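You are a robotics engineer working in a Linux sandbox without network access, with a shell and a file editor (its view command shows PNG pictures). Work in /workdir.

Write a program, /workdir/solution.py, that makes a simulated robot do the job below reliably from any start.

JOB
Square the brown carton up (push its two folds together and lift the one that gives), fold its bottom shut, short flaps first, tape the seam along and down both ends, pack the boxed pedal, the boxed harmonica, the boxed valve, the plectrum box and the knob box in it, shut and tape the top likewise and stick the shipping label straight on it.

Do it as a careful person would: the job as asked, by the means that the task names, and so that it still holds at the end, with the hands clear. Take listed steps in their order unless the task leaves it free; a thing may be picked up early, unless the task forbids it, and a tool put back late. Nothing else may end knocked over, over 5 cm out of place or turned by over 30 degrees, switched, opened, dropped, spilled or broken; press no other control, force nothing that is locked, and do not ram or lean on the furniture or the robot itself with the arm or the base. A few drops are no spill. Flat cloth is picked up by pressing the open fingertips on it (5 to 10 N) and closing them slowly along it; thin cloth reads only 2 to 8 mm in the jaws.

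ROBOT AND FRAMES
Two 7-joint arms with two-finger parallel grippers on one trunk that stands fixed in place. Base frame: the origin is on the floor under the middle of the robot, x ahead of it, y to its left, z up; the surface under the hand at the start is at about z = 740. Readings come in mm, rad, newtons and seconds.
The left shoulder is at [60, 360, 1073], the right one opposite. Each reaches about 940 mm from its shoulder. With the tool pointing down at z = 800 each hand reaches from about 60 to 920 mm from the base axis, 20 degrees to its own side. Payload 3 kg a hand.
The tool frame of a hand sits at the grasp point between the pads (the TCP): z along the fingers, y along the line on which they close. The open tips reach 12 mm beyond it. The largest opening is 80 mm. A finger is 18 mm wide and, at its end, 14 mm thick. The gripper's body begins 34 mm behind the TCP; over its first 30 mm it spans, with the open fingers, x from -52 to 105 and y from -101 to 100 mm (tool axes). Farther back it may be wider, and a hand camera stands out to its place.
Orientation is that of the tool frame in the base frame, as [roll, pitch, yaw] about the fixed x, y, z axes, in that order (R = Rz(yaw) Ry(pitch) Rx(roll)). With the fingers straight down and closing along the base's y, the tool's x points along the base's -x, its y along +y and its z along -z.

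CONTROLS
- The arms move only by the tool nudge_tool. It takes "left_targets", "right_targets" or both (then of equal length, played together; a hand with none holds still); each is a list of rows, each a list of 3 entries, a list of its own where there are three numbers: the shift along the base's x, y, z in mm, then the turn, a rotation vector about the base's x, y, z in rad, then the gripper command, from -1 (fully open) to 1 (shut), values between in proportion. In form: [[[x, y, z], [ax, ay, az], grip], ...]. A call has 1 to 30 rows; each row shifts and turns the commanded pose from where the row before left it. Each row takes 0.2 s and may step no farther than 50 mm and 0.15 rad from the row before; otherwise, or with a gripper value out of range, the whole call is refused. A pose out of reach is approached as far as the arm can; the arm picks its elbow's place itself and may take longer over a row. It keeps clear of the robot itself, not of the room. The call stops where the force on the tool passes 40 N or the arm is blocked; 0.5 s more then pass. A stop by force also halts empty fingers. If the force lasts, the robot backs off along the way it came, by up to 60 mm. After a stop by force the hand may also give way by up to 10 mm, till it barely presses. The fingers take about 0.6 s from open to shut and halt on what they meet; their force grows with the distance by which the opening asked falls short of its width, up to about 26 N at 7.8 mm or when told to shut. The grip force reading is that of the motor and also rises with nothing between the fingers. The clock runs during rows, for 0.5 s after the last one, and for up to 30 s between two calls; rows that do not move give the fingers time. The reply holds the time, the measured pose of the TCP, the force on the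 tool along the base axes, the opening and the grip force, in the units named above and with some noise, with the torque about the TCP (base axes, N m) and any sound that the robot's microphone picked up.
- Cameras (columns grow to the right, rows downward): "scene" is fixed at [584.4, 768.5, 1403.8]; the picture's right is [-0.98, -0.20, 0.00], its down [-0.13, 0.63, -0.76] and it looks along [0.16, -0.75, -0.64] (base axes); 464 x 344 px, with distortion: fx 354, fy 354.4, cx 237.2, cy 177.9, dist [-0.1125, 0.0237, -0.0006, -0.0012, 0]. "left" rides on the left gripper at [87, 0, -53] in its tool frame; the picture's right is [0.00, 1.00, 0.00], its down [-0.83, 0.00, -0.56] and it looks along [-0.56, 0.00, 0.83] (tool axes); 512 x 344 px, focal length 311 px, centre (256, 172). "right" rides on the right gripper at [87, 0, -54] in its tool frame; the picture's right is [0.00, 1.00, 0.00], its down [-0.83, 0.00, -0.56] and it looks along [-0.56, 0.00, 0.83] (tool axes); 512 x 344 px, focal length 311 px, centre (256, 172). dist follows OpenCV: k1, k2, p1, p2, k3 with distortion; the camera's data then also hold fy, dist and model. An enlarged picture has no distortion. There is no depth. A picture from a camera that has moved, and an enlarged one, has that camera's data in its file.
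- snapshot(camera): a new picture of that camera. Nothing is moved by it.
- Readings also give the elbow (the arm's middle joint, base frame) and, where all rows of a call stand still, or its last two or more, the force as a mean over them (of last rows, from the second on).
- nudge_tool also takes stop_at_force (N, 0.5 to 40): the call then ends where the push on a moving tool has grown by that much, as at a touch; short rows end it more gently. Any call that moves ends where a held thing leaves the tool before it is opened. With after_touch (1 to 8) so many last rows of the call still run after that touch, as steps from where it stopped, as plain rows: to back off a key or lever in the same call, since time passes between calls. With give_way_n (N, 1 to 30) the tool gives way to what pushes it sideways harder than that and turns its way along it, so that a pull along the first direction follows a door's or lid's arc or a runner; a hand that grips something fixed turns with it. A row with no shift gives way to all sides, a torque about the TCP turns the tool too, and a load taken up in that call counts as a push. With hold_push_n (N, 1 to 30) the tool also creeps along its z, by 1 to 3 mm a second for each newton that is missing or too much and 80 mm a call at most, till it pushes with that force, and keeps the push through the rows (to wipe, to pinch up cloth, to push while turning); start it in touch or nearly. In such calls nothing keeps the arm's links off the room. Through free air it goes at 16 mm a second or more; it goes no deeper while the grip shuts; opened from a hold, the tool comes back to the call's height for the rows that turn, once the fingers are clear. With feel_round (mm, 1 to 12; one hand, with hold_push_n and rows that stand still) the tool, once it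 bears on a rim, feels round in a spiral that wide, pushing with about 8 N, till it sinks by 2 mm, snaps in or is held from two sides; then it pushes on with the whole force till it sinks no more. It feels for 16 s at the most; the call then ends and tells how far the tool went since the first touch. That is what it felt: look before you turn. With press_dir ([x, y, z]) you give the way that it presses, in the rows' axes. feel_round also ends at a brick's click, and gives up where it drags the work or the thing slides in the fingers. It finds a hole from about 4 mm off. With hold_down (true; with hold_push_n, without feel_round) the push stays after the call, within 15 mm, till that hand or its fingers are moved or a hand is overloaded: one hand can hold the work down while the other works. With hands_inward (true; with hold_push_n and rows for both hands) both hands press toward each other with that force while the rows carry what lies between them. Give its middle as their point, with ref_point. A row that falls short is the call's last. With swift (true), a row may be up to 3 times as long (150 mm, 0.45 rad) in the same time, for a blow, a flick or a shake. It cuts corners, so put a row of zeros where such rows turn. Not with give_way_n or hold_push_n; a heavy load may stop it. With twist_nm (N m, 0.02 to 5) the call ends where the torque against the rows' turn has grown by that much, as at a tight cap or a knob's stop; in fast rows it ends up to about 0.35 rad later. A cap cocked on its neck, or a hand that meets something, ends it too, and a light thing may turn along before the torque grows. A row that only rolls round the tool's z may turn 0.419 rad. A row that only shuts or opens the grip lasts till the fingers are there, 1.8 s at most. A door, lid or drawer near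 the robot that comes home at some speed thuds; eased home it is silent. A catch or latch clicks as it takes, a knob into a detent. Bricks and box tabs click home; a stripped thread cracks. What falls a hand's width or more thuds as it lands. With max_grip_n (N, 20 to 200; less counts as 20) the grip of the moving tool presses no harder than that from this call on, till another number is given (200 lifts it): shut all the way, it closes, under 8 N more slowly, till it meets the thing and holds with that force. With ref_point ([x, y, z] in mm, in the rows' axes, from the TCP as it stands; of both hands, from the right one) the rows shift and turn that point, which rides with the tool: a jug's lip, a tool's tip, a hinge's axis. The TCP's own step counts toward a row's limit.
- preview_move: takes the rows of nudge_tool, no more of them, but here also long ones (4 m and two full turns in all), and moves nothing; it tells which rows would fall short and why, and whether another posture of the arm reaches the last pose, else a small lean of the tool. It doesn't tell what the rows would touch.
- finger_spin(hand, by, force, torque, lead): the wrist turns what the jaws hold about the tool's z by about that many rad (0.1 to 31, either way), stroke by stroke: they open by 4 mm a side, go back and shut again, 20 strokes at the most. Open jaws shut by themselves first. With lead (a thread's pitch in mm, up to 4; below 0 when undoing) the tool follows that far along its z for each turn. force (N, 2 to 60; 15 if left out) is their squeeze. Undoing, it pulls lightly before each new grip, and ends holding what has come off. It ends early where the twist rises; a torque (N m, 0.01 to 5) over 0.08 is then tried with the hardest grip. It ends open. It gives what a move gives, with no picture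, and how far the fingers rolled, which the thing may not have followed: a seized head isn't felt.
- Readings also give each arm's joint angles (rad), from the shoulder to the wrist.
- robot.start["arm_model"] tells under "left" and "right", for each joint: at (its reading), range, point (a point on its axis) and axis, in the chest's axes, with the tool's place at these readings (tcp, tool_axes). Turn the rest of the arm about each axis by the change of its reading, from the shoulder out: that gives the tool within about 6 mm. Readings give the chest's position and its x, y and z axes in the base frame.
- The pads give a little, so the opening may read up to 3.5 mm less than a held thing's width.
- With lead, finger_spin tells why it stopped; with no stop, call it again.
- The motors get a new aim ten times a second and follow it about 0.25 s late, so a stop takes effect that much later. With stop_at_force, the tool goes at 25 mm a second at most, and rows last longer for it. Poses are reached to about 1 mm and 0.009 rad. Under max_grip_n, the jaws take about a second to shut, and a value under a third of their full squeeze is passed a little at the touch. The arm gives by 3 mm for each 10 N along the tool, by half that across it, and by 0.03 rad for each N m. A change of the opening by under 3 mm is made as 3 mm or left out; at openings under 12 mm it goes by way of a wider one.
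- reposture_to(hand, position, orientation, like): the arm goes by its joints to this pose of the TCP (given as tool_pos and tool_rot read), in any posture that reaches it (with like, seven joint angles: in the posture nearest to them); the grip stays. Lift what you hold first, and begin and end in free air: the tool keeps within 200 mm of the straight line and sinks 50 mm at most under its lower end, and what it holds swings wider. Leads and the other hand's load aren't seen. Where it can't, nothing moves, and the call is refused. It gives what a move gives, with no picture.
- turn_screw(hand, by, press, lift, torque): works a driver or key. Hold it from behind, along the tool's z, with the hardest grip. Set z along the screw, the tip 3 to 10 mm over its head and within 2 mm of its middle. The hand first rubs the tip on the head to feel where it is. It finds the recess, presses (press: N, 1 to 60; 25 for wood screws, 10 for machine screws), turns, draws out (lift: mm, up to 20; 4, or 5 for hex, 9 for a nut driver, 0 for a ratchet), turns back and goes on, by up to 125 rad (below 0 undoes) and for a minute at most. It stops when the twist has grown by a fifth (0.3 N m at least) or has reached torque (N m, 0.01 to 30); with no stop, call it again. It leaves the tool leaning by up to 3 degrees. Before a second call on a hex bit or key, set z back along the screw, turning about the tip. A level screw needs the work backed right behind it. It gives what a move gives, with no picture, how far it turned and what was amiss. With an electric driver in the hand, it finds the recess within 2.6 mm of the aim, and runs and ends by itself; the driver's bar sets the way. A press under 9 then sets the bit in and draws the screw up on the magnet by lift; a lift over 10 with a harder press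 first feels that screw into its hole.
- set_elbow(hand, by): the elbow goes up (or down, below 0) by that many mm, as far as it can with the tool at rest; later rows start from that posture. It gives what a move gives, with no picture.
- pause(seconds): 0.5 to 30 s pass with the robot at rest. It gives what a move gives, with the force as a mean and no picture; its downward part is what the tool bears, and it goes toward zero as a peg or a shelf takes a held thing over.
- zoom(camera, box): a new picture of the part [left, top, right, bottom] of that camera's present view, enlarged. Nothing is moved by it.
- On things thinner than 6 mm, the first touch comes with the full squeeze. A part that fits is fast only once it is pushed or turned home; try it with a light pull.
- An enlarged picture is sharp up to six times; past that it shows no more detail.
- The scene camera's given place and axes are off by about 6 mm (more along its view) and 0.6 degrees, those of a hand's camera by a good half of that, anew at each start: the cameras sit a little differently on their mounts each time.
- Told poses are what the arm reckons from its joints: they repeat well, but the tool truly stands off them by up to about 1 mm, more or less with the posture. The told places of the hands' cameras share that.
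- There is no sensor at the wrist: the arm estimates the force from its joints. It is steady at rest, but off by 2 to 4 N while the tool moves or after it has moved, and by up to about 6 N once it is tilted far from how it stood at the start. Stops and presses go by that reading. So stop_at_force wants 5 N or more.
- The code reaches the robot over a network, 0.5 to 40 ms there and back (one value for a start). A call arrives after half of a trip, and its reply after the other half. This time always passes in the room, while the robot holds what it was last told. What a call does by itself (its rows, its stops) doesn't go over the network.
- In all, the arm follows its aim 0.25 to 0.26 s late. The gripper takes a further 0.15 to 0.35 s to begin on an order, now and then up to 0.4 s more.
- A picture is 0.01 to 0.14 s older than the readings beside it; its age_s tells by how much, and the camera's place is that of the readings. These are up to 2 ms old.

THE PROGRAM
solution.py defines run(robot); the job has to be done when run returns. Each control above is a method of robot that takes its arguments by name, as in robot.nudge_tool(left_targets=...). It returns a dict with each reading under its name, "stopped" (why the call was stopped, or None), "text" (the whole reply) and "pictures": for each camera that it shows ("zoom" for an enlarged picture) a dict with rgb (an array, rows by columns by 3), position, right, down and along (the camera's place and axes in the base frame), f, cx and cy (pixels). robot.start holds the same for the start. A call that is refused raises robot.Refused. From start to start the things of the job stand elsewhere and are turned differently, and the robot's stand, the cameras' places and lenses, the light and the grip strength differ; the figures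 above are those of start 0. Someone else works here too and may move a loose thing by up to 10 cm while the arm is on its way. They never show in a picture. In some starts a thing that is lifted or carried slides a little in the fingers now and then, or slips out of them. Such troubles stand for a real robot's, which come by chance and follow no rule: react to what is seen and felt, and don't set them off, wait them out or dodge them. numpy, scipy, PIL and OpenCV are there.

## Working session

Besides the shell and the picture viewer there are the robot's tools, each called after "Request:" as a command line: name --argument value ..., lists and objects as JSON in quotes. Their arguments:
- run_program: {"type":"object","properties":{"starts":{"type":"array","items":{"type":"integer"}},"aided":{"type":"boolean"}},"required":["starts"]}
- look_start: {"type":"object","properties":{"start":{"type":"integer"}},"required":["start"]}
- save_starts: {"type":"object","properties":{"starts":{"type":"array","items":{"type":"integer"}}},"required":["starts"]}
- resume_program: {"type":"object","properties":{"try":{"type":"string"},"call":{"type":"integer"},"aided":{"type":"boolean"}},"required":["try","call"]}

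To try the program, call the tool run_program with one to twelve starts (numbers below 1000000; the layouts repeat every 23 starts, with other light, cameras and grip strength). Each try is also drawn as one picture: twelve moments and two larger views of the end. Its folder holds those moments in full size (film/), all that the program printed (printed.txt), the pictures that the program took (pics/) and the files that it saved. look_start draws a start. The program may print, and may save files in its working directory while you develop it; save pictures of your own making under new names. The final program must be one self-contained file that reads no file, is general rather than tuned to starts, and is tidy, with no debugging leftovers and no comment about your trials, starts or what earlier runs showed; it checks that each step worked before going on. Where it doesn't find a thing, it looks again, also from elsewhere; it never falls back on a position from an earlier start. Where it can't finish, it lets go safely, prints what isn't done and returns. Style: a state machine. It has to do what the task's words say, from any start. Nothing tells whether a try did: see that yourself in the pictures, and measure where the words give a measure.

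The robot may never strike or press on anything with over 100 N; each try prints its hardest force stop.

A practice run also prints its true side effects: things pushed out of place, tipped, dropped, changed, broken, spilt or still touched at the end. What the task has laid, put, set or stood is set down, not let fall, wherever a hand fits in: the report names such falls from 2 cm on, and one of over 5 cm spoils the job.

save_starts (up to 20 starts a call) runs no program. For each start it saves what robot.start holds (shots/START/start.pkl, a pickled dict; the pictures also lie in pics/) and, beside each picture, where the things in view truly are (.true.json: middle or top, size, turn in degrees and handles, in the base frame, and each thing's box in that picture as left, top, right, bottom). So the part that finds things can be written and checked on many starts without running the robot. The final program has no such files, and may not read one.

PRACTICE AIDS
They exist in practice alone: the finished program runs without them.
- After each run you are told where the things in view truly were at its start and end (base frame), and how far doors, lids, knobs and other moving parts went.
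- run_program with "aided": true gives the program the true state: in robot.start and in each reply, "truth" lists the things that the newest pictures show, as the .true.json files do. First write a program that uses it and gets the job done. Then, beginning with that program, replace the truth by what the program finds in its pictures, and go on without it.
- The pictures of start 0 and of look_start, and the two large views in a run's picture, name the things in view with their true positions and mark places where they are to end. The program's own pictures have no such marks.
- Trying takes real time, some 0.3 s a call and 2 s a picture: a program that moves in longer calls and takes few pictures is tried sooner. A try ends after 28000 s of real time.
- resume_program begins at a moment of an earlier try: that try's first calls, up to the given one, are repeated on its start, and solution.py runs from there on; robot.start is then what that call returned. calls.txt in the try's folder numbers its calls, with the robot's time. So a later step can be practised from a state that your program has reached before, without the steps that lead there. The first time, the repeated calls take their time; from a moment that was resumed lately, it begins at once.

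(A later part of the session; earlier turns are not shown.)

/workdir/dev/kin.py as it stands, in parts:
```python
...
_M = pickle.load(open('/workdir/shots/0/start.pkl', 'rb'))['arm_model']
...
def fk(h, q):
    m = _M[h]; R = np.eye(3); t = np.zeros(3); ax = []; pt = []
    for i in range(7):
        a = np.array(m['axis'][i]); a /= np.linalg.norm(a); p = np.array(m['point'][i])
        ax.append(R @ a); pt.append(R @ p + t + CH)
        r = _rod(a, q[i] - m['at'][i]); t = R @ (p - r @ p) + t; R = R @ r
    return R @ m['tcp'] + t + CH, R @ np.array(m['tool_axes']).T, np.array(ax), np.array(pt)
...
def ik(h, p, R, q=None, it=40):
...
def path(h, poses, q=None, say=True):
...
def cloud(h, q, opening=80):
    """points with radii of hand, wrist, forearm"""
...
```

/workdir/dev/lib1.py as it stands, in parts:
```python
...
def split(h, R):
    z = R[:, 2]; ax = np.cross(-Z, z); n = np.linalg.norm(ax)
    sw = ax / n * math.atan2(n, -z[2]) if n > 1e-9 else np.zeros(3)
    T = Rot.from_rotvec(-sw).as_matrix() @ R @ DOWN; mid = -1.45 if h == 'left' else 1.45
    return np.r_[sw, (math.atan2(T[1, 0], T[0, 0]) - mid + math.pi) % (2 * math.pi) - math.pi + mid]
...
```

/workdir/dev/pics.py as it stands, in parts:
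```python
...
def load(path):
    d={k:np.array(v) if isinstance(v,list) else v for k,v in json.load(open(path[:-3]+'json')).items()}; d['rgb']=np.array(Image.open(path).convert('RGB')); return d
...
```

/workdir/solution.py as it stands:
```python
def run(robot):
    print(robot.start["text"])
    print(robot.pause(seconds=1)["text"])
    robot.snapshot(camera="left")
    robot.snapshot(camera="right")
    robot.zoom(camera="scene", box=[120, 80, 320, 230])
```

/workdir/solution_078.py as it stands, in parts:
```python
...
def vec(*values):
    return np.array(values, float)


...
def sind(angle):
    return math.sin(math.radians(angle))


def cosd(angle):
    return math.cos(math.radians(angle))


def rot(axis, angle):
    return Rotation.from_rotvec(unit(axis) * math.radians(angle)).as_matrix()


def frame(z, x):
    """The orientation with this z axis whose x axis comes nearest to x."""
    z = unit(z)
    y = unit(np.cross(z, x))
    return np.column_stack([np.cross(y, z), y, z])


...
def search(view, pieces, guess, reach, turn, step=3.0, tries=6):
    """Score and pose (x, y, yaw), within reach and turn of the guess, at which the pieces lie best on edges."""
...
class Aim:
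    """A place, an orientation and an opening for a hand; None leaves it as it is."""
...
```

```bash
cd /workdir && cp solution_078.py solution.py; for d in runs/06[5-9]_* runs/07[0-7]_*; do [ -f $d/trace.txt ] || continue; echo -n "$d  "; grep " square:" $d/trace.txt | sed -n 2,5p | sed -E 's/.*(l\[[^]]*\]) (F\[[^]]*\]).*(r\[[^]]*\]) (F\[[^]]*\]).*/\1\2\4/' | awk '{gsub(/ +/," "); printf "%s | ", $0}'; grep -m1 "see carton" $d/log.txt | awk '{print $3}' | awk -F, '{printf "skew %s", $NF}'; echo; done 2>/dev/null | cut -c1-230 | tail -45
```

```text
runs/070_start9  
runs/071_start25  l[665 138 756]F[0 2 0]F[-1 0 2] | l[667 132 755]F[ 0 29 0]F[ 0 -30 3] | l[667 133 755]F[ 0 30 0]F[ -1 -29 4] | l[666 134 756]F[-1 7 -2]F[ 0 -7 1] | skew 65
runs/071_start26  l[667 175 755]F[-2 -2 1]F[-1 -1 2] | l[669 169 755]F[-2 24 2]F[ -3 -29 3] | l[669 169 755]F[-2 25 2]F[ 0 -27 0] | l[668 171 755]F[-1 3 -1]F[ 0 -7 0] | skew 65
runs/071_start27  l[663 278 755]F[ 0 0 -1]F[0 0 0] | l[664 272 756]F[ 0 27 1]F[ -1 -27 4] | l[664 272 755]F[ 0 27 -1]F[ 0 -26 1] | l[664 274 755]F[ 1 6 -1]F[-1 -7 1] | skew 64
runs/071_start28  l[663 188 755]F[ 1 -1 0]F[2 0 2] | l[665 181 755]F[-1 26 2]F[ 0 -28 4] | l[665 181 755]F[ 0 26 1]F[ 1 -26 1] | l[663 183 755]F[1 5 0]F[ 2 -8 1] | skew 64
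runs/071_start30  l[666 128 755]F[ 0 -1 0]F[ 0 -1 0] | l[668 120 755]F[-2 27 2]F[ 0 -27 2] | l[668 121 755]F[-1 27 2]F[ -1 -28 1] | l[666 123 755]F[ 1 8 -3]F[ 0 -6 0] | skew 64
runs/071_start31  l[662 181 754]F[1 1 0]F[2 1 1] | l[664 175 755]F[-1 30 2]F[ 2 -28 3] | l[664 175 755]F[ 0 30 2]F[ 2 -28 2] | l[663 177 755]F[0 7 2]F[ 2 -6 2] | skew 63
runs/071_start32  l[666 275 755]F[ 0 1 -2]F[ 1 1 -1] | l[667 269 756]F[ 0 28 2]F[ -1 -26 3] | l[667 269 755]F[ 1 29 0]F[ -1 -26 0] | l[666 271 755]F[ 0 7 -2]F[-1 -7 -1] | skew 64
runs/071_start34  l[715 228 755]F[-1 0 -2]F[-1 -1 2] | l[716 220 755]F[-1 26 1]F[ -1 -24 3] | l[716 220 755]F[-1 27 0]F[ -4 -26 1] | l[715 223 755]F[-2 5 -1]F[-3 -7 0] | skew 65
runs/071_start36  l[715 130 755]F[1 0 1]F[-1 1 0] | l[718 124 755]F[ 2 26 2]F[ -3 -25 2] | l[718 124 755]F[ 2 26 2]F[ -3 -22 3] | l[716 127 754]F[ 3 6 -1]F[-3 -4 4] | skew 65
runs/071_start37  l[669 196 756]F[-1 1 2]F[ 0 0 -1] | l[671 189 756]F[ 0 26 0]F[ -2 -25 2] | l[671 189 756]F[ 0 27 0]F[ -2 -26 1] | l[669 193 755]F[-1 7 -1]F[-1 -5 5] | skew 64
runs/071_start38  l[665 179 755]F[0 0 2]F[0 0 0] | l[667 172 755]F[ 1 28 2]F[ -2 -28 3] | l[667 173 755]F[ 0 28 3]F[ -1 -24 1] | l[666 175 756]F[1 5 1]F[ 0 -6 2] | skew 66
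runs/071_start40  l[668 147 755]F[1 0 2]F[ 0 -1 -1] | l[670 139 755]F[ 1 25 4]F[ -2 -28 1] | l[670 139 755]F[ 1 27 5]F[ -1 -27 0] | l[668 142 755]F[0 5 1]F[-1 -7 -2] | skew 65
runs/072_start46  l[715 168 755]F[-1 1 2]F[ 0 1 -1] | l[718 162 755]F[-1 26 2]F[ 0 -24 2] | l[718 162 754]F[ 0 27 1]F[ 0 -24 0] | l[716 164 755]F[0 4 1]F[ 1 -5 0] | skew 64
runs/072_start47  l[665 150 755]F[-2 0 1]F[ 0 -2 1] | l[667 143 755]F[-1 25 3]F[ 0 -27 3] | l[667 144 754]F[-2 25 3]F[ -1 -26 2] | l[665 146 755]F[-2 5 2]F[ 0 -7 0] | skew 65
runs/072_start48  l[664 137 755]F[ 0 -2 -3]F[0 0 0] | l[667 130 755]F[-2 26 2]F[ -1 -26 1] | l[667 131 755]F[ 0 27 1]F[ 2 -27 3] | l[665 132 755]F[-2 3 0]F[ 0 -5 0] | skew 64
runs/072_start50  l[664 277 755]F[-1 0 1]F[0 0 2] | l[665 269 756]F[-1 26 2]F[ 0 -25 2] | l[665 269 755]F[ 0 27 -1]F[ -1 -26 2] | l[664 272 755]F[0 5 0]F[ 0 -4 1] | skew 65
runs/072_start53  l[667 130 755]F[0 1 4]F[0 0 1] | l[670 123 755]F[-1 28 5]F[ -3 -27 3] | l[670 124 755]F[-1 28 5]F[ -2 -28 2] | l[668 126 754]F[0 5 1]F[-2 -6 1] | skew 64
runs/072_start55  l[666 276 755]F[-2 -1 1]F[-1 0 1] | l[668 270 756]F[-1 26 2]F[ -2 -25 1] | l[668 269 755]F[ 0 25 -2]F[ -1 -24 2] | l[667 272 755]F[-1 4 1]F[-2 -5 0] | skew 64
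runs/072_start56  l[665 173 755]F[0 0 2]F[-1 3 0] | l[666 167 755]F[-3 27 3]F[ -4 -26 2] | l[666 167 755]F[-3 28 3]F[ -1 -29 0] | l[665 169 755]F[-2 6 1]F[-2 -6 -2] | skew 64
runs/072_start58  l[663 74 755]F[0 0 0]F[1 0 2] | l[667 66 754]F[-2 25 3]F[ 0 -26 2] | l[667 67 754]F[-1 25 3]F[ -1 -26 0] | l[664 69 754]F[ 0 2 -1]F[ 0 -7 1] | skew 64
runs/072_start59  l[715 133 755]F[ 0 -1 0]F[0 2 3] | l[717 126 756]F[ 0 25 1]F[ 0 -23 4] | l[717 127 756]F[ 0 25 1]F[ 0 -24 4] | l[715 130 754]F[ 0 7 -1]F[ 0 -7 9] | skew 66
runs/072_start62  l[676 84 755]F[ 0 0 -1]F[ 0 -1 0] | l[678 76 754]F[ 3 24 1]F[ -6 -28 2] | l[678 76 754]F[ 3 25 1]F[ -4 -26 -1] | l[677 79 754]F[ 1 7 -2]F[-1 -7 3] | skew 65
runs/072_start65  l[715 229 755]F[0 0 1]F[0 3 2] | l[716 223 755]F[ 2 25 1]F[ 0 -25 4] | l[716 224 755]F[ 1 26 1]F[ 0 -26 2] | l[715 226 755]F[0 6 1]F[-2 -3 0] | skew 64
runs/072_start67  l[667 78 754]F[ 0 0 -2]F[ 2 1 -1] | l[669 70 755]F[ 1 27 1]F[ 1 -25 2] | l[669 71 755]F[ 1 27 1]F[ 1 -26 1] | l[667 74 754]F[ 1 6 -1]F[ 2 -6 4] | skew 65
runs/073_start50  
runs/074_start50  skew 0.0
runs/075_start41  l[665 185 755]F[-1 0 2]F[-2 1 0] | l[668 178 755]F[-1 25 4]F[ -4 -23 3] | l[668 179 755]F[-1 27 2]F[ -2 -26 1] | l[668 193 755]F[-1 0 0]F[-1 0 2] | skew 65
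runs/075_start43  l[663 134 755]F[ 0 -1 -1]F[0 0 0] | l[665 128 755]F[ 1 28 2]F[ -2 -26 -1] | l[665 128 755]F[ 1 28 2]F[ 0 -27 1] | l[664 130 755]F[ 1 6 -1]F[-1 -6 0] | skew 64
runs/075_start45  l[667 191 755]F[-3 3 -1]F[-1 1 2] | l[669 183 755]F[-1 28 -2]F[ -1 -24 4] | l[669 184 755]F[-1 28 -2]F[ -2 -24 3] | l[668 186 755]F[-2 5 -3]F[-1 -5 2] | skew 64
runs/075_start49  l[665 174 755]F[1 2 2]F[0 0 1] | l[667 169 755]F[ 0 29 3]F[ -2 -29 3] | l[667 169 755]F[ 1 29 2]F[ -2 -28 1] | l[666 170 755]F[0 6 1]F[ 0 -8 1] | skew 64
runs/075_start51  l[663 183 755]F[-1 -1 -1]F[0 2 1] | l[664 177 755]F[-2 25 2]F[ -1 -23 3] | l[665 177 755]F[-2 26 2]F[ 0 -23 1] | l[664 179 755]F[ 0 5 -1]F[ 0 -4 0] | skew 65
runs/075_start52  l[664 136 755]F[0 2 2]F[1 0 1] | l[668 129 755]F[-2 28 3]F[ 0 -27 3] | l[668 129 755]F[-1 29 3]F[ 1 -26 2] | l[665 131 756]F[0 5 0]F[ 1 -4 2] | skew 65
runs/075_start54  l[666 179 754]F[0 1 1]F[-1 0 2] | l[668 172 755]F[-1 25 4]F[ -2 -24 4] | l[668 172 755]F[ 0 27 4]F[ 0 -25 3] | l[666 174 755]F[0 4 0]F[-1 -4 1] | skew 65
runs/075_start57  l[712 228 755]F[ 0 0 -2]F[ 0 -1 0] | l[713 222 755]F[ 1 28 1]F[ 0 -26 2] | l[713 222 755]F[ 1 28 0]F[ 0 -26 1] | l[712 224 755]F[0 6 0]F[-2 -6 0] | skew 65
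runs/075_start60  l[664 195 755]F[2 0 0]F[0 0 1] | l[665 188 755]F[ 2 24 3]F[ 0 -25 4] | l[665 188 755]F[ 2 24 2]F[ 1 -24 2] | l[664 190 755]F[ 2 4 -1]F[ 1 -4 0] | skew 65
runs/075_start61  l[665 181 756]F[2 1 2]F[1 0 2] | l[667 174 756]F[ 1 27 2]F[ 0 -24 2] | l[667 174 756]F[ 0 27 2]F[ 1 -23 1] | l[665 176 754]F[1 6 0]F[ 2 -6 1] | skew 65
runs/075_start63  l[669 145 755]F[1 0 0]F[0 0 0] | l[671 137 755]F[ 1 25 0]F[ 0 -24 2] | l[672 138 755]F[ 1 25 1]F[ 0 -25 1] | l[669 140 755]F[ 0 5 -2]F[-2 -4 1] | skew 65
runs/075_start69  l[718 171 756]F[0 0 0]F[-2 1 3] | l[720 164 756]F[ 0 25 0]F[ -2 -26 4] | l[720 164 756]F[ 0 25 0]F[ -2 -22 0] | l[719 166 755]F[ 1 5 -2]F[-2 -4 -1] | skew 65
runs/076_start24  
runs/076_start36  
runs/076_start51  
runs/077_start24  
runs/077_start33  
runs/077_start51  
```

```bash
cd /workdir && sed -n 80,140p dev/tail2.py; sed -n 420,595p src/p4_things.py
```

```text
    def outer(self):
        spy = self.arms.robot
        if name in STOP or spy.n > LIMIT: raise Stop
        print('[%d] %.0fs %s' % (spy.n + BASE, spy.t, name), file=LOG, flush=True)
        d = {k: v for k, v in vars(self).items() if k not in ('arms', 'eyes', 'recover', 'survey')}
        print(repr((spy.n + BASE, name, d, self.eyes.mount, self.eyes.brown, self.arms.aim)).replace('\n', ''), file=SLOG, flush=True)
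        return inner(self)
    setattr(Job, name, outer)
for _n in STATES:
    if hasattr(Job, _n): log_state(_n)
def run(robot):
    global VLOG, SLOG, LOG
    LOG = open('log.txt', 'w')
    VLOG, SLOG = open('vision.txt', 'w'), open('states.txt', 'w')
    job = Job(Spy(robot))
    if RESUME:
        _, name, d, job.eyes.mount, job.eyes.brown, job.arms.aim = eval(RESUME); vars(job).update(d); first = [getattr(job, GOTO or name)]; survey = job.survey
        job.survey = lambda: first.pop() if first else survey(); job.survey.__name__ = 'survey'
    inner = job.recover
    def recover(state):
        print('SETBACK [%d] %s: %s' % (job.arms.robot.n + BASE, state.__name__, sys.exc_info()[1]), file=LOG, flush=True)
        if ONCE: raise Stop
        return inner(state)
    job.recover = recover
    try: job.run()
    except Stop: print('stopped for development')
                    block = fit_goods([first, second], [hull, other], item, spot)
                    if block:
                        return block
        raise Setback(f"the {item.name} is not to be seen")

    def lies_at(self, item, block):
        """Whether the left camera, from where it is, shows an item in its place."""
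        view = self.snap("left")
        corners = view.project(block.corners())
        return any(overlap(hull, pixels) > 0.7 for hull in self.patches("left", view, item.colour)
                   for pixels in (corners, corners[1::2]))

    def likely(self, view, item, place):
        """Up to two patches that have an item's colour and about its size, the nearest to the place first.

        Those far to its right are left out: the tape gun is red and orange too.
        """
        found = []
        for hull in self.patches("left", view, item.colour):
            spots = view.on_level(hull[:, 0], place[2]).astype(np.float32)
            share = cv2.contourArea(spots[:, :2].copy()) / (item.size[0] * item.size[1])
            if 0.3 < share < 3.5 and spots[:, 1].mean() > place[1] - 170:
                found.append((math.dist(spots.mean(0), place), hull))
        return [hull for _, hull in sorted(found, key=lambda entry: entry[0])[:2]]

    def tape_cover(self, carton):
        """The shares of the seam, and of the way down the near and the far end, that show tape."""
        def share(view, spots):
            """The tape differs from the card in colour and gloss; that step is looked for along its left edge."""
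            across = view.project(spots[:, None] + np.arange(54, -12, -2)[:, None] * carton.left)
            tint = view.sample(cv2.blur(view.channels, (3, 3)) / 2, across)
            steps = (np.linalg.norm(tint[:, k + 9:k + 17].mean(1) - tint[:, k:k + 8].mean(1), axis=1) for k in range(16))
            return float(np.mean(max(steps, key=np.median) > 0.07))

        above = self.look("left", carton.point(40, 0, 0), 330, 40, 0, 0)
        beyond = self.look("left", carton.point(-113, 0, -25), 260, 62, 125, -125)
        return (share(above, np.linspace(carton.point(-108, 0, 2), carton.point(108, 0, 2), 36)),
                share(above, np.linspace(carton.point(113.5, 0, -12), carton.point(113.5, 0, -44), 9)),
                share(beyond, np.linspace(carton.point(-113.5, 0, -12), carton.point(-113.5, 0, -44), 9)))


def fit_label(view, level, guess, reach, turn):
    """Pose of the label and the support for it. Being bright, it may look a little larger than it is."""
    def strokes(values):
        return [view.project(placed(rectangle(57, 38, level, 25) * (1 + vec(1 / 57, 1 / 38, 0) * values[3]), values))]

    rough = search(view, rectangle(57, 38, level, 25), guess, reach, turn, 4, 12)[1]
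    values, support = adjust([view], strokes, np.r_[rough, 0], vec(4, 4, 2, 1))
    return values[:3], support


def guess_gun(view, hulls):
    """The gun as it best explains a picture, with one of these patches for its handle; None if none is long enough."""
    found = [(-np.inf, None)]
    for hull, (axes, height) in itertools.product(hulls, GUN_RESTS.values()):
        tail, pieces = axes @ GUN_TAIL + height * Z, gun_outline(axes[2]) @ axes.T + height * Z
        spots = view.on_level(hull[:, 0], tail[2] + 8)[:, :2].astype(np.float32)
        middle, sides, angle = cv2.minAreaRect(spots)
        if 60 < max(sides) < 260 and max(sides) > 1.7 * min(sides):
            for yaw in angle + 90 * (sides[0] < sides[1]) + vec(0, 180):
                x, y, _ = placed(-tail - max(sides) / 2 * X, (*middle, yaw))
                score, (x, y, yaw) = search(view, pieces, vec(x, y, yaw), 18, 10)
                found.append((score, Block(vec(x, y, height), rot(Z, yaw) @ axes, (110, 110, 54))))
    return max(found, key=lambda entry: entry[0])[1]


def fit_gun(views, guess):
    """The gun as the pictures show it, tilted as it may be, and the support for that."""
    def gun_at(values):
        return replace(guess, centre=guess.centre + values[:3],
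                       axes=Rotation.from_rotvec(values[3:], degrees=True).as_matrix() @ guess.axes)

    pieces = gun_outline(guess.axes[2])
    values, support = adjust(views, lambda trial: [view.project(gun_at(trial).placed(pieces)) for view in views],
                             np.zeros(6), vec(6, 6, 4, 4, 4, 3), (7, 5, 3, 2, 1.5))
    return gun_at(values), support


def fit_carton(views, guess, reach, turn):
    """The carton as two pictures show it, and the support for that."""
    def visible(view, carton, parts=slice(None)):
        blocks = carton.blocks()
        pieces = np.vstack([block.pieces() for block in blocks[parts]])
        return pieces, in_sight(pieces, blocks, view.eye)

    def evidence(carton, parts=slice(None)):
        total = 0
        for view in views[carton.stance == "lying":]:       # from above, a lying carton shows little of its walls
            pieces, sight = visible(view, carton, parts)
            strokes = view.project(pieces)
            sight &= view.shows(strokes).all(-1)
            total += np.log((view.contrast(strokes, 1.2) + 0.008) / 0.03)[sight].sum()
        return total

    def with_flap(carton, index, angle):
        return replace(carton, flaps=carton.flaps[:index] + (angle,) + carton.flaps[index + 1:])

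    def slid(carton, view, reach, turn):
        pieces, sight = visible(view, carton)
        pieces = placed(pieces[sight] - vec(carton.x, carton.y, 0), (0, 0, -carton.yaw))
        x, y, yaw = search(view, pieces[::1 if reach < 30 else 2], vec(carton.x, carton.y, carton.yaw), reach, turn,
                           3 if reach < 30 else 6)[1]
        return replace(carton, x=x, y=y, yaw=yaw)

    def sheared(carton, skew, face):
        """The lying carton with another skew; what lies face over its middle stays in place."""
        x, y, _ = carton.point(0, face * (sind(skew) - sind(carton.skew)), 0)
        return replace(carton, x=x, y=y, skew=skew)

    def bent(carton):
        if carton.stance == "lying":
            return max((sheared(carton, round(carton.skew) + change, face)
                        for change in range(-20, 21, 2) for face in (0, 76.75)),
                       key=lambda trial: evidence(trial) - surprise(trial))
        for index in () if guess.shut else (2, 3, 0, 1):
            carton = max((with_flap(carton, index, angle) for angle in np.arange(-75, 100, 2.5)),
                         key=lambda trial: evidence(trial, slice(index, index + 1)) - surprise(trial))
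        return carton

    def surprise(carton):
        changes = np.r_[np.subtract(carton.flaps, guess.flaps), 4 * (carton.skew - guess.skew)]
        return 2 * np.sqrt(np.maximum(np.abs(changes) - 12, 0)).sum()

    carton = max((bent(slid(guess, view, reach, turn)) for view in views),
                 key=lambda trial: evidence(trial) - surprise(trial))
    carton = bent(slid(carton, views[0], 6, 2))
    sights = [visible(view, carton)[1] for view in views]

    def carton_at(values):
        flaps = guess.flaps if guess.shut or guess.stance == "lying" else tuple(values[3:7])
        return Carton(*values[:3], carton.stance, flaps, values[7])

    def strokes(values):
        pieces = np.vstack([block.pieces() for block in carton_at(values).blocks()])
        return [view.project(pieces[sight]) for view, sight in zip(views, sights)]

    values, support = adjust(views, strokes, vec(carton.x, carton.y, carton.yaw, *carton.flaps, carton.skew),
                             vec(3, 3, 1, 3, 3, 3, 3, 2), (2, 1.5))
    return carton_at(values), support


def fit_goods(views, hulls, item, place):
    """The block that a patch in each of two pictures shows, or None where the two disagree."""
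    ways = vec(*((cosd(angle), sind(angle)) for angle in range(0, 360, 10))).T
    extents = np.hstack([(hull[:, 0] @ ways).max(0) + 0.5 for hull in hulls])
    spots = views[-1].on_level(hulls[-1][:, 0], place[2])[:, :2].astype(np.float32)
    (x, y), sides, yaw = cv2.minAreaRect(spots)
    yaw += 90 * (sides[0] < sides[1])

    def block_at(values, size):
        return Block(values[:3], Rotation.from_euler("xyz", values[3:6], degrees=True).as_matrix(), size)

    def misses(values, size):
        """A patch holds the lit top and may hold the shaded sides; blur swells it by the last of the values."""
        reach = np.hstack([view.project(block_at(values, size).corners()) @ ways for view in views]) + values[6]
        top, whole = reach[1::2].max(0), reach.max(0)
        return np.r_[extents - np.clip(extents, top, whole), 0.05 * (extents - top), values[3:5], values[6]]

    def refined(size):
        fit = min((least_squares(misses, vec(x, y, place[2], 0, 0, yaw + aside, 0), args=(size,), loss="soft_l1")
                   for aside in (0, 90)), key=lambda trial: trial.cost)
        lid = rectangle(size[0] / 2, size[1] / 2, size[2] / 2, max(size) / 5)

        def strokes(values):
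            block, swollen = block_at(values, size), lid * (1 + values[6] * vec(2, 2, 0) / size)
            return [view.project(block.placed(swollen)) for view in views]

        values, support = adjust(views, strokes, np.r_[fit.x[:6], 0], vec(2, 2, 2, 0.2, 0.2, 2, 0.25), (3, 2))
        values[6] = fit.x[6]
        unusual = 0.1 * (size != item.size) + 0.01 * math.hypot(*values[3:5])
        return support - np.abs(misses(values, size)).mean() / 2 - unusual, block_at(values, size)

    long, wide, high = item.size
    score, block = max(map(refined, {(long, wide, high), (long, high, wide), (wide, high, long)}),
                       key=lambda entry: entry[0])
    return block if score > 0 else None
```

```bash
cd /workdir && cat dev/kin.py && cat runs/078_start111/printed.txt && for d in runs/07[1-7]_*; do [ -f $d/trace.txt ] || continue; l=$(grep "see label " $d/log.txt | tail -1 | awk '{print $3}'); t=$(grep " take_label:" $d/trace.txt | grep " r\[" | tail -4 | head -2 | sed -E 's/.*(r\[[^]]*\]) .* (q\[[^]]*\])(.*)/\1 \2\3/' | awk '{gsub(/ +/," "); printf "%s | ", $0}'); [ -n "$t" ] && echo "${d#runs/} $l $t"; done | cut -c1-200
```

```text
import pickle, numpy as np
from scipy.spatial.transform import Rotation as Rot
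_M = pickle.load(open('/workdir/shots/0/start.pkl', 'rb'))['arm_model']
CH = np.array([0, 0, 1073.])
def _rod(a, t):
    K = np.array([[0, -a[2], a[1]], [a[2], 0, -a[0]], [-a[1], a[0], 0]]); return np.eye(3) + np.sin(t) * K + (1 - np.cos(t)) * K @ K
def fk(h, q):
    m = _M[h]; R = np.eye(3); t = np.zeros(3); ax = []; pt = []
    for i in range(7):
        a = np.array(m['axis'][i]); a /= np.linalg.norm(a); p = np.array(m['point'][i])
        ax.append(R @ a); pt.append(R @ p + t + CH)
        r = _rod(a, q[i] - m['at'][i]); t = R @ (p - r @ p) + t; R = R @ r
    return R @ m['tcp'] + t + CH, R @ np.array(m['tool_axes']).T, np.array(ax), np.array(pt)
def q0(h): return np.array(_M[h]['at'])
def ik(h, p, R, q=None, it=40):
    q = q0(h) if q is None else np.array(q, float); lo, hi = np.array(_M[h]['range']).T
    for _ in range(it):
        p1, R1, ax, pt = fk(h, q)
        e = np.r_[(p - p1) / 300, Rot.from_matrix(R @ R1.T).as_rotvec()]
        if np.linalg.norm(e) < 1e-3: break
        J = np.vstack([np.cross(ax, p1 - pt).T / 300, ax.T]); w = np.ones(7)
        for _ in range(3):
            Jw = J * w; dq = w * (Jw.T @ np.linalg.solve(Jw @ Jw.T + 1e-3 * np.eye(6), e))
            bad = ((q + dq < lo) & (q <= lo + 1e-6)) | ((q + dq > hi) & (q >= hi - 1e-6))
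            if not bad.any(): break
            w[bad] = 0
        q = np.clip(q + dq * min(1, .3 / (np.abs(dq).max() + 1e-9)), lo, hi); q[3] = max(q[3], .5)
    p1, R1, ax, pt = fk(h, q)
    return q, np.linalg.norm(p - p1), np.degrees(np.linalg.norm(Rot.from_matrix(R @ R1.T).as_rotvec()))
def path(h, poses, q=None, say=True):
    q = q0(h) if q is None else q; ok = True
    for n, (p, R) in enumerate(poses):
        p0, R0 = fk(h, q)[:2]; rv = Rot.from_matrix(R @ R0.T).as_rotvec(); k = int(max(1, np.linalg.norm(p - p0) / 60, np.linalg.norm(rv) / .2)); worst = 0
        for i in range(1, k + 1):
            q, e, a = ik(h, p0 + (p - p0) * i / k, Rot.from_rotvec(rv * i / k).as_matrix() @ R0, q); worst = max(worst, e, a)
        pt = fk(h, q)[3]; ok &= worst < 1.5
        if say: print(h[0], n, np.round(p), 'err %.0f/%.0f worst %.0f' % (e, a, worst), 'SW %.0f' % np.linalg.norm(pt[4] - pt[0]), 'q', ' '.join('%.1f' % v for v in q), 'W', pt[4].round())
    return q, ok
def _grid(x, y, z, d=20):
    return np.array(np.meshgrid(*[np.linspace(a, b, max(2, int((b - a) / d) + 1)) for a, b in (x, y, z)])).reshape(3, -1).T
_BODY = np.vstack([_grid((-20, 20), (-101, 101), (-75, -34)), _grid((-30, 30), (-95, 95), (-100, -70)), _grid((-52, -29), (-17, 17), (-86, -48)), _grid((30, 105), (-20, 20), (-86, -52))])
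def cloud(h, q, opening=80):
    """points with radii of hand, wrist, forearm"""
    p, R, ax, pt = fk(h, q); o = opening / 2
    fing = np.vstack([_grid((-9, 9), (s * o, s * (o + 14))[::s], (-34, 12), 12) for s in (1, -1)])
    P = [np.vstack([_BODY, fing]) @ R.T + p]; r = [np.zeros(len(P[0]))]
    z = R[:, 2]; F = p - 207 * z; W = pt[4]
    for a, b, rad, n in ((p - 140 * z, p - 240 * z, 46, 5), (F, W, 50, 3), (W - ax[5] * 50, W + ax[5] * 50, 52, 3), (W, pt[3], 60, 10)):
        P.append(np.linspace(a, b, n)); r.append(np.full(n, rad))
    return np.vstack(P), np.concatenate(r)
def gap(a, b):
    return (np.linalg.norm(a[0][:, None] - b[0][None], axis=2) - a[1][:, None] - b[1][None]).min()

def gun_cloud(p, R):
    d = np.radians(17.4); h = np.array([np.cos(d), 0, -np.sin(d)]); w = np.array([np.sin(d), 0, np.cos(d)]); n = np.array([0, 1., 0])
    g = np.vstack([_grid((-12, 165), (-12, 113), (-30, 30), 30), _grid((165, 295), (22, 45), (-16, 16), 30)])
    P = np.array([-175.5, -33.3, 55.7]) + g @ np.array([h, n, w])
    return P @ R.T + p, np.zeros(len(P))

def which(a, b):
    D = np.linalg.norm(a[0][:, None] - b[0][None], axis=2) - a[1][:, None] - b[1][None]; i, j = np.unravel_index(D.argmin(), D.shape)
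    def nm(i, n):
        k = n - i
        return 'forearm' if k <= 10 else 'housing' if k <= 13 else 'link6' if k <= 16 else 'wrist' if k <= 21 else 'body' if i < len(_BODY) else 'finger'
    return nm(i, len(a[1])) + '/' + nm(j, len(b[1]))
survey: the flat carton is not to be seen
pick: the plectrum box has been moved
take_label: stopped in row 9 (right hand): the arm was blocked; the commanded pose is now the measured one
stick_label: it found no way there; nothing moved
press_label: the label is not to be seen on the carton
press_label: the label is not to be seen on the carton
press_label: the label is not to be seen on the carton
The carton is packed, taped and labelled.
071_start25 708,-494,-15 r[ 669 -479 838] q[-0.1 0.51 -0.08 2.07 -2.02 0.42 0.58]  | r[ 671 -480 841] q[-0.1 0.51 -0.08 2.07 -2.03 0.42 0.6 ]  | 
071_start27 668,-343,-11 r[ 628 -331 837] q[ 0.04 0.42 0.08 2.25 -1.87 0.62 0.59]  | r[ 631 -332 842] q[ 0.04 0.41 0.08 2.24 -1.88 0.63 0.61]  | 
071_start28 746,-441,-20 r[ 708 -424 836] q[-0.19 0.58 0.16 1.98 -1.78 0.62 0.41]  | r[ 708 -423 839] q[-0.19 0.58 0.16 1.99 -1.78 0.62 0.42]  | 
071_start32 761,-343,-0.1 r[ 721 -339 837] q[ 0.01 0.59 0.03 1.94 -1.98 0.42 0.44]  | r[ 720 -339 837] q[ 0. 0.59 0.03 1.94 -1.99 0.42 0.46]  | 
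071_start34 744,-424,-1.8 r[ 703 -418 837] q[-0.18 0.56 0.08 1.98 -2.15 0.38 0.52]  | r[ 701 -418 840] q[-0.18 0.56 0.08 1.99 -2.14 0.38 0.52]  | 
071_start36 703,-488,-28 r[ 670 -466 837] q[-0.11 0.52 0.01 2.08 -1.69 0.62 0.47]  | r[ 672 -466 841] q[-0.11 0.51 0.01 2.08 -1.71 0.62 0.49]  | 
071_start37 723,-448,-0.2 r[ 683 -445 837] q[-0.45 0.55 0.31 2.05 -2.29 0.43 0.51]  | r[ 682 -445 837] q[-0.45 0.55 0.31 2.05 -2.29 0.44 0.51]  | 
071_start38 763,-439,-5.4 r[ 723 -430 836] q[-0.08 0.61 -0.04 1.91 -2.02 0.36 0.48]  | r[ 723 -430 836] q[-0.08 0.61 -0.04 1.91 -2.02 0.36 0.48]  | 
071_start40 724,-501,0.2 r[ 682 -496 837] q[-0.56 0.58 0.32 2.01 -2.38 0.38 0.51]  | r[ 685 -496 842] q[-0.57 0.57 0.34 2.01 -2.41 0.39 0.54]  | 
072_start58 723,-541,-14 r[ 684 -527 836] q[-0.26 0.56 -0.01 1.98 -2.09 0.38 0.53]  | r[ 684 -527 838] q[-0.26 0.56 -0.01 1.98 -2.09 0.38 0.53]  | 
072_start65 817,-420,22 r[ 776 -432 837] q[-0.59 0.85 0.46 1.63 -2.43 0.14 0.15]  | r[ 776 -432 837] q[-0.59 0.85 0.46 1.63 -2.42 0.14 0.15]  | 
075_start45 695,-448,-5.6 r[ 655 -439 837] q[-0.23 0.47 0.11 2.15 -2.19 0.46 0.61]  | r[ 657 -438 840] q[-0.24 0.47 0.12 2.14 -2.2 0.46 0.61]  | 
075_start49 688,-440,-12 r[ 650 -429 837] q[-0.19 0.46 0.11 2.17 -2.02 0.53 0.57]  | r[ 652 -429 842] q[-0.2 0.45 0.12 2.17 -2.05 0.53 0.61]  | 
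075_start51 753,-470,-19 r[ 638 -362 1004] q[-0.15 0.21 0.37 2.08 -1.04 1.14 -0.66]  | r[ 668 -437 837] q[-0.29 0.51 0.23 2.12 -1.89 0.63 0.49]  | 
075_start52 778,-499,-17 r[ 741 -484 837] q[-0.39 0.67 0.27 1.85 -1.85 0.58 0.29]  | r[ 741 -485 840] q[-0.39 0.67 0.26 1.85 -1.87 0.58 0.31]  | 
075_start54 680,-459,-15 r[ 640 -445 836] q[-0.11 0.44 0. 2.19 -1.99 0.51 0.6 ]  | r[ 641 -444 838] q[-0.11 0.44 0. 2.19 -1.99 0.52 0.6 ]  | 
075_start57 746,-423,-2.1 r[ 705 -418 837] q[-0.09 0.57 -0.01 1.97 -2.13 0.36 0.55]  | r[ 707 -417 840] q[-0.09 0.56 -0. 1.97 -2.14 0.36 0.57]  | 
075_start61 762,-438,-5.9 r[ 721 -430 837] q[-0.22 0.6 0.12 1.93 -2.02 0.44 0.42]  | r[ 722 -430 837] q[-0.22 0.6 0.12 1.93 -2.02 0.44 0.42]  | 
075_start63 723,-500,-0.1 r[ 683 -497 836] q[-0.55 0.58 0.31 2. -2.38 0.37 0.51]  | r[ 683 -498 837] q[-0.55 0.58 0.31 2. -2.38 0.37 0.5 ]  | 
076_start24 743,-506,17 r[ 702 -514 837] q[-0.95 0.78 0.67 1.88 -2.62 0.24 0.23]  | r[ 702 -514 837] q[-0.95 0.78 0.66 1.87 -2.61 0.24 0.22]  | 
076_start36 703,-487,-28 r[ 669 -465 836] q[ 0.25 0.55 -0.37 2.08 -1.58 0.47 0.49]  | r[ 669 -465 837] q[ 0.25 0.55 -0.37 2.08 -1.58 0.47 0.49]  | 
076_start51 743,-443,-20 r[ 706 -425 837] q[ 0.02 0.57 -0.07 1.98 -1.7 0.53 0.43]  | r[ 708 -426 841] q[ 0.02 0.57 -0.08 1.98 -1.72 0.53 0.45]  | 
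077_start24 743,-506,16 r[ 702 -514 838] q[-0.94 0.78 0.66 1.87 -2.61 0.24 0.22]  | r[ 702 -515 838] q[-0.95 0.78 0.66 1.87 -2.61 0.24 0.22]  | 
077_start33 687,-457,-5.6 r[ 646 -449 836] q[ 0.18 0.49 -0.33 2.12 -2.3 0.31 0.85]  | r[ 647 -449 837] q[ 0.18 0.49 -0.33 2.12 -2.3 0.31 0.85]  | 
077_start51 744,-443,-20 r[ 706 -426 838] q[ 0.03 0.57 -0.09 1.98 -1.69 0.51 0.42]  | r[ 706 -426 837] q[ 0.03 0.57 -0.09 1.98 -1.7 0.51 0.43]  | 
```

```bash
cd /workdir && cat > dev/e40.py <<'E'
import sys; sys.path.insert(0,'dev'); sys.path.insert(0,'.')
import kin, numpy as np, pickle, glob, json
from solution_078 import *
np.set_printoptions(precision=2, suppress=True, linewidth=200)
print(np.array(kin._M['right']['range']).T)
for d in sorted(glob.glob('runs/07[1-7]_*/log.txt')):
    t=open(d).read(); 
    import re
    b=re.search(r'corner ([-\d.]+),([-\d.]+)',t); l=re.search(r'see label\s+([-\d.]+),([-\d.]+),([-\d.]+)',t)
    if b and l:
        n=int(d.split('start')[1].split('/')[0]); print(n%23, n, l.groups(), 'edge', b.group(1), 'bench y', float(b.group(2))-1008, 'label-bench', float(l.group(2))-float(b.group(2))+1008)
E
python3 dev/e40.py | sort -n | awk '!s[$1]++' ; grep -n "take_label\|stick" runs/078_start111/calls.txt | head; python3 - <<'E'
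import json,glob
for f in glob.glob('/workdir/shots/19/pics/*scene*.true.json')+glob.glob('/workdir/shots/1/pics/*scene*.true.json'):
    print(f)
    for t in json.load(open(f)):
        if 'carton' not in t['name']: print('  ',{k:v for k,v in t.items() if k in('name','centre','top','size','yaw')})
E
```

```text
 [ 2.86  1.73  2.86  3.04  2.86  3.12  2.08]]
0 46 ('773', '-452', '0.1') edge 561 bench y -568.0 label-bench 116.0
[[-2.86 -1.73 -2.86  0.1  -2.86 -0.58 -3.65]
1 24 ('743', '-506', '17') edge 510 bench y -618.0 label-bench 112.0
2 25 ('709', '-494', '-15') edge 510 bench y -618.0 label-bench 124.0
3 26 ('687', '-441', '-12') edge 512 bench y -567.0 label-bench 126.0
4 27 ('668', '-343', '-11') edge 509 bench y -469.0 label-bench 126.0
5 28 ('745', '-442', '-20') edge 509 bench y -570.0 label-bench 128.0
6 52 ('778', '-499', '-17') edge 509 bench y -619.0 label-bench 120.0
7 30 ('719', '-513', '9.0') edge 510 bench y -619.0 label-bench 106.0
8 31 ('680', '-460', '-15') edge 510 bench y -570.0 label-bench 110.0
9 32 ('761', '-343', '-0.1') edge 511 bench y -469.0 label-bench 126.0
10 33 ('687', '-457', '-5.3') edge 508 bench y -569.0 label-bench 112.0
11 34 ('745', '-424', '-1.8') edge 560 bench y -517.0 label-bench 93.0
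12 58 ('723', '-541', '-14') edge 509 bench y -667.0 label-bench 126.0
13 36 ('703', '-487', '-28') edge 561 bench y -618.0 label-bench 131.0
14 37 ('723', '-448', '-0.1') edge 510 bench y -569.0 label-bench 121.0
15 38 ('763', '-438', '-5.4') edge 508 bench y -569.0 label-bench 131.0
16 62 ('736', '-564', '7.6') edge 510 bench y -668.0 label-bench 104.0
17 40 ('724', '-500', '0.1') edge 513 bench y -616.0 label-bench 116.0
18 41 ('779', '-457', '15') edge 511 bench y -568.0 label-bench 111.0
19 65 ('817', '-420', '22') edge 560 bench y -518.0 label-bench 98.0
20 43 ('664', '-522', '14') edge 511 bench y -617.0 label-bench 95.0
21 67 ('753', '-568', '14') edge 510 bench y -667.0 label-bench 99.0
22 45 ('695', '-448', '-5.5') edge 511 bench y -569.0 label-bench 121.0
/workdir/shots/19/pics/000_scene.true.jsonTraceback (most recent call last):
  File "<stdin>", line 5, in <module>
TypeError: string indices must be integers, not 'str'
```

```bash
cd /workdir && cat > dev/e41.py <<'E'
import sys; sys.path.insert(0,'dev'); sys.path.insert(0,'.')
import kin, numpy as np
from solution_078 import *
np.set_printoptions(precision=2, suppress=True, linewidth=200)
def grip_of(l, slew=20, pitch=45):
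    f=rot(Z,l[2])@X; tip=vec(l[0],l[1],829)-33*f
    axes=frame(f*cosd(pitch)-Z*sind(pitch),x=np.cross(f,Z))@rot(Y,slew); return Aim(tip-12*axes[:,2],axes),f
def clear(q,edge,by):
    P,r=kin.cloud('right',q,66); pt=kin.fk('right',q)[3]
    P=np.vstack([P,np.linspace(pt[0],pt[3],8)]); r=np.r_[r,np.full(8,65)]
    d=np.maximum(0,np.c_[edge-350-P[:,0],P[:,1]-by,P[:,2]-880]); g=np.linalg.norm(d,axis=1)-r
    return g[:-29].min(), g[-29:-18].min(), g[-18:-8].min(), pt[3]
for name,l,edge,by in (('1',(743,-506,17),510,-618),('19',(817,-420,22),560,-518),('20',(664,-522,14),511,-617),('21',(753,-568,14),510,-667),('18',(779,-457,15),511,-568)):
    for slew in (20,30,40):
        g,f=grip_of(l,slew)
        for back in (0,50):
            p=g.at-back*f; out=[]
            for seed in ([-0.1,.55,0,2,-2,.4,.5],[-.6,.6,.35,2,-2.4,.3,.4],[-1,.8,.7,1.9,-2.6,.24,.2],[0,.55,0,2,0,-.3,-1.6]):
                q,e,a=kin.ik('right',p,g.axes,seed,80); c=clear(q,edge,by)
                out.append('%s e%.0f hand %.0f wrist %.0f fore %.0f elb %s'%(q[[0,4,5]],e+a,*c[:3],c[3].round()[1:]))
            if back==0 or slew==20: print(name,slew,back,*out,sep='\n     ')
E
python3 dev/e41.py 2>&1 | head -75; python3 - <<'E'
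import json,glob
for f in glob.glob('/workdir/shots/19/pics/*.true.json'):
    d=json.load(open(f)); d=d if isinstance(d,list) else [v for v in d.values() if isinstance(v,list)][0]
    for t in d:
        if 'carton' not in t['name']: print('  ',{k:v for k,v in t.items() if k in('name','centre','top','size','yaw')})
E
```

```text
1
     20
     0
     [-0.68 -2.86  0.16] e0 hand 6 wrist 82 fore 107 elb [-497. 1269.]
     [-0.76 -2.78  0.18] e0 hand 6 wrist 72 fore 99 elb [-512. 1265.]
     [-0.98 -2.6   0.25] e0 hand 6 wrist 48 fore 77 elb [-555. 1248.]
     [-0.39 -0.   -0.58] e0 hand 6 wrist 57 fore 97 elb [-451. 1257.]
1
     20
     50
     [-1.   -2.85  0.24] e0 hand 3 wrist 66 fore 91 elb [-542. 1278.]
     [-0.99 -2.86  0.24] e0 hand 3 wrist 68 fore 92 elb [-539. 1280.]
     [-1.13 -2.74  0.28] e0 hand 3 wrist 51 fore 78 elb [-569. 1265.]
     [-0.53 -0.1  -0.58] e14 hand 14 wrist 42 fore 80 elb [-470. 1283.]
1
     30
     0
     [-0.3  -2.71  0.29] e0 hand 23 wrist 105 fore 131 elb [-430. 1286.]
     [-0.63 -2.6   0.38] e0 hand 23 wrist 84 fore 112 elb [-483. 1281.]
     [-0.92 -2.54  0.48] e0 hand 23 wrist 67 fore 96 elb [-536. 1263.]
     [ 0.19  0.12 -0.58] e11 hand 31 wrist 77 fore 112 elb [-340. 1250.]
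1
     40
     0
     [-0.16 -2.45  0.47] e0 hand 40 wrist 115 fore 142 elb [-403. 1289.]
     [-0.53 -2.44  0.59] e0 hand 40 wrist 102 fore 129 elb [-461. 1286.]
     [-0.85 -2.46  0.71] e0 hand 40 wrist 92 fore 118 elb [-518. 1270.]
     [ 0.69 -0.   -0.58] e1 hand 41 wrist 84 fore 97 elb [-217. 1171.]
19
     20
     0
     [-0.34 -2.68  0.04] e0 hand 3 wrist 62 fore 94 elb [-439. 1234.]
     [-0.52 -2.47  0.11] e0 hand 3 wrist 48 fore 73 elb [-475. 1229.]
     [-0.69 -2.36  0.2 ] e0 hand 3 wrist 29 fore 57 elb [-510. 1218.]
     [-0.05 -0.12 -0.45] e0 hand 3 wrist 4 fore 38 elb [-381. 1232.]
19
     20
     50
     [-0.48 -2.86  0.12] e0 hand 0 wrist 46 fore 95 elb [-460. 1262.]
     [-0.65 -2.69  0.16] e0 hand 0 wrist 46 fore 81 elb [-491. 1255.]
     [-0.85 -2.53  0.24] e0 hand 0 wrist 38 fore 63 elb [-534. 1239.]
     [-0.12 -0.14 -0.55] e0 hand 0 wrist -9 fore 23 elb [-397. 1252.]
19
     30
     0
     [-0.17 -2.44  0.22] e0 hand 11 wrist 73 fore 99 elb [-404. 1249.]
     [-0.46 -2.38  0.34] e0 hand 11 wrist 53 fore 82 elb [-455. 1245.]
     [-0.67 -2.37  0.45] e0 hand 11 wrist 41 fore 71 elb [-498. 1231.]
     [ 0.29  0.17 -0.49] e0 hand 11 wrist 33 fore 70 elb [-305. 1214.]
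19
     40
     0
     [-0.07 -2.25  0.43] e0 hand 22 wrist 79 fore 108 elb [-381. 1255.]
     [-0.36 -2.28  0.56] e0 hand 22 wrist 69 fore 98 elb [-432. 1252.]
     [-0.62 -2.33  0.69] e0 hand 22 wrist 60 fore 88 elb [-484. 1236.]
     [ 0.58  0.5  -0.45] e0 hand 22 wrist 66 fore 103 elb [-232. 1176.]
20
     20
     0
     [-1.05 -2.86  0.31] e0 hand 3 wrist 73 fore 97 elb [-535. 1297.]
     [-1.05 -2.86  0.31] e0 hand 3 wrist 73 fore 97 elb [-535. 1297.]
     [-1.2  -2.76  0.34] e0 hand 3 wrist 58 fore 85 elb [-565. 1282.]
     [-0.44 -0.11 -0.58] e26 hand 22 wrist 52 fore 87 elb [-450. 1304.]
20
     20
     50
     [-1.4  -2.86  0.37] e0 hand 3 wrist 57 fore 82 elb [-579. 1291.]
     [-1.4  -2.86  0.37] e0 hand 3 wrist 57 fore 82 elb [-579. 1291.]
     [-1.4  -2.86  0.37] e0 hand 3 wrist 57 fore 82 elb [-578. 1292.]
     [-0.66 -0.19 -0.58] e31 hand 20 wrist 43 fore 76 elb [-478. 1317.]
20
     30
     0
     [-0.31 -2.82  0.4 ] e0 hand 14 wrist 98 fore 134 elb [-423. 1322.]
     [-0.73 -2.72  0.47] e0 hand 14 wrist 92 fore 118 elb [-478. 1317.]
   {'name': 'boxed pedal', 'centre': [837.0, 327.0, 764.0], 'size': [100.0, 50.0, 36.0], 'yaw': -99.0}
   {'name': 'boxed harmonica', 'centre': [758.0, 340.0, 757.0], 'size': [105.0, 30.0, 22.0], 'yaw': -99.0}
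   {'name': 'boxed valve', 'centre': [689.0, 351.0, 759.0], 'size': [72.0, 26.0, 26.0], 'yaw': -99.0}
   {'name': 'plectrum box', 'centre': [626.0, 404.0, 756.0], 'size': [42.0, 36.0, 20.0], 'yaw': -99.0}
   {'name': 'knob box', 'centre': [613.0, 321.0, 758.0], 'size': [42.0, 40.0, 24.0], 'yaw': -99.0}
   {'name': 'shipping label', 'centre': [817.0, -418.0, 815.0], 'size': [76.0, 114.0, 0.0], 'yaw': -68.0}
   {'name': 'red tape gun', 'centre': [770.0, -240.0, 769.0], 'size': [307.0, 125.0, 58.0], 'yaw': 0.0}
   {'name': 'label feeder', 'centre': [841.0, -408.0, 777.0], 'size': [120.0, 118.0, 75.0], 'yaw': -68.0}
   {'name': 'goods board', 'centre': [728.0, 345.0, 744.0], 'size': [170.0, 310.0, 9.0], 'yaw': -99.0}
   {'name': 'boxed pedal', 'centre': [837.0, 327.0, 764.0], 'size': [100.0, 50.0, 36.0], 'yaw': -99.0}
   {'name': 'boxed harmonica', 'centre': [758.0, 340.0, 757.0], 'size': [105.0, 30.0, 22.0], 'yaw': -99.0}
   {'name': 'boxed valve', 'centre': [689.0, 351.0, 759.0], 'size': [72.0, 26.0, 26.0], 'yaw': -99.0}
   {'name': 'plectrum box', 'centre': [626.0, 404.0, 756.0], 'size': [42.0, 36.0, 20.0], 'yaw': -99.0}
   {'name': 'knob box', 'centre': [613.0, 321.0, 758.0], 'size': [42.0, 40.0, 24.0], 'yaw': -99.0}
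   {'name': 'shipping label', 'centre': [817.0, -418.0, 815.0], 'size': [76.0, 114.0, 0.0], 'yaw': -68.0}
   {'name': 'red tape gun', 'centre': [770.0, -240.0, 769.0], 'size': [307.0, 125.0, 58.0], 'yaw': 0.0}
   {'name': 'label feeder', 'centre': [841.0, -408.0, 777.0], 'size': [120.0, 118.0, 75.0], 'yaw': -68.0}
   {'name': 'goods board', 'centre': [728.0, 345.0, 744.0], 'size': [170.0, 310.0, 9.0], 'yaw': -99.0}
   {'name': 'boxed pedal', 'centre': [837.0, 327.0, 764.0], 'size': [100.0, 50.0, 36.0], 'yaw': -99.0}
   {'name': 'boxed harmonica', 'centre': [758.0, 340.0, 757.0], 'size': [105.0, 30.0, 22.0], 'yaw': -99.0}
   {'name': 'boxed valve', 'centre': [689.0, 351.0, 759.0], 'size': [72.0, 26.0, 26.0], 'yaw': -99.0}
   {'name': 'plectrum box', 'centre': [626.0, 404.0, 756.0], 'size': [42.0, 36.0, 20.0], 'yaw': -99.0}
   {'name': 'knob box', 'centre': [613.0, 321.0, 758.0], 'size': [42.0, 40.0, 24.0], 'yaw': -99.0}
   {'name': 'shipping label', 'centre': [817.0, -418.0, 815.0], 'size': [76.0, 114.0, 0.0], 'yaw': -68.0}
   {'name': 'red tape gun', 'centre': [770.0, -240.0, 769.0], 'size': [307.0, 125.0, 58.0], 'yaw': 0.0}
   {'name': 'label feeder', 'centre': [841.0, -408.0, 777.0], 'size': [120.0, 118.0, 75.0], 'yaw': -68.0}
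   {'name': 'goods board', 'centre': [728.0, 345.0, 744.0], 'size': [170.0, 310.0, 9.0], 'yaw': -99.0}
```

```bash
cd /workdir && ls runs/078_start111/film runs/078_start111/pics | tail -42 | tr '\n' ' '; awk '$1>700 && $1<760' runs/078_start111/calls.txt | tr '\n' ';'
```

```text
718_left.json 718_left.png 721_left.json 721_left.png 724_left.json 724_left.png 727_left.json 727_left.png 732_right.json 732_right.png 736_left.json 736_left.png 739_left.json 739_left.png 744_right.json 744_right.png 751_left.json 751_left.png 754_left.json 754_left.png 758_right.json 758_right.png 764_right.json 764_right.png 773_left.json 773_left.png 776_left.json 776_left.png 793_left.json 793_left.png 796_left.json 796_left.png 812_left.json 812_left.png 835_left.json 835_left.png 838_left.json 838_left.png 855_left.json 855_left.png 877_left.json 877_left.png 701 1520.3 s nudge_tool;702 1525.6 s nudge_tool;703 1527.4 s nudge_tool;704 1527.4 s snapshot;705 1529.2 s nudge_tool;706 1530.9 s nudge_tool;707 1532.8 s nudge_tool;708 1534.3 s pause;709 1538.8 s reposture_to;710 1542.5 s nudge_tool;711 1544.4 s nudge_tool;712 1544.4 s snapshot;713 1546.6 s nudge_tool;714 1547.7 s nudge_tool;715 1547.7 s snapshot;716 1551.0 s nudge_tool;717 1553.7 s nudge_tool;718 1556.6 s reposture_to;719 1558.7 s nudge_tool;720 1561.0 s nudge_tool;721 1565.3 s nudge_tool;722 1566.9 s nudge_tool;723 1568.4 s pause;724 1570.6 s nudge_tool;725 1573.0 s nudge_tool;726 1575.3 s nudge_tool;727 1578.6 s nudge_tool;728 1579.7 s nudge_tool;729 1582.6 s nudge_tool;730 1583.7 s nudge_tool;731 1583.8 s snapshot;732 1585.7 s nudge_tool;733 1586.8 s nudge_tool;734 1586.9 s snapshot;735 1590.4 s nudge_tool;736 1592.9 s nudge_tool;737 1595.4 s reposture_to;738 1597.3 s nudge_tool;739 1599.6 s nudge_tool;740 1603.9 s nudge_tool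;741 1605.3 s nudge_tool;742 1606.8 s pause;743 1608.3 s nudge_tool;744 1610.7 s nudge_tool;745 1613.0 s nudge_tool;746 1616.3 s nudge_tool;747 1617.7 s reposture_to;748 1620.6 s nudge_tool;749 1621.7 s nudge_tool;750 1621.7 s snapshot;751 1623.5 s nudge_tool;752 1625.0 s nudge_tool;753 1626.7 s nudge_tool;754 1627.6 s nudge_tool;755 1628.7 s nudge_tool;756 1630.5 s nudge_tool;757 1631.4 s nudge_tool;758 1632.7 s nudge_tool;759 1634.4 s nudge_tool;
```

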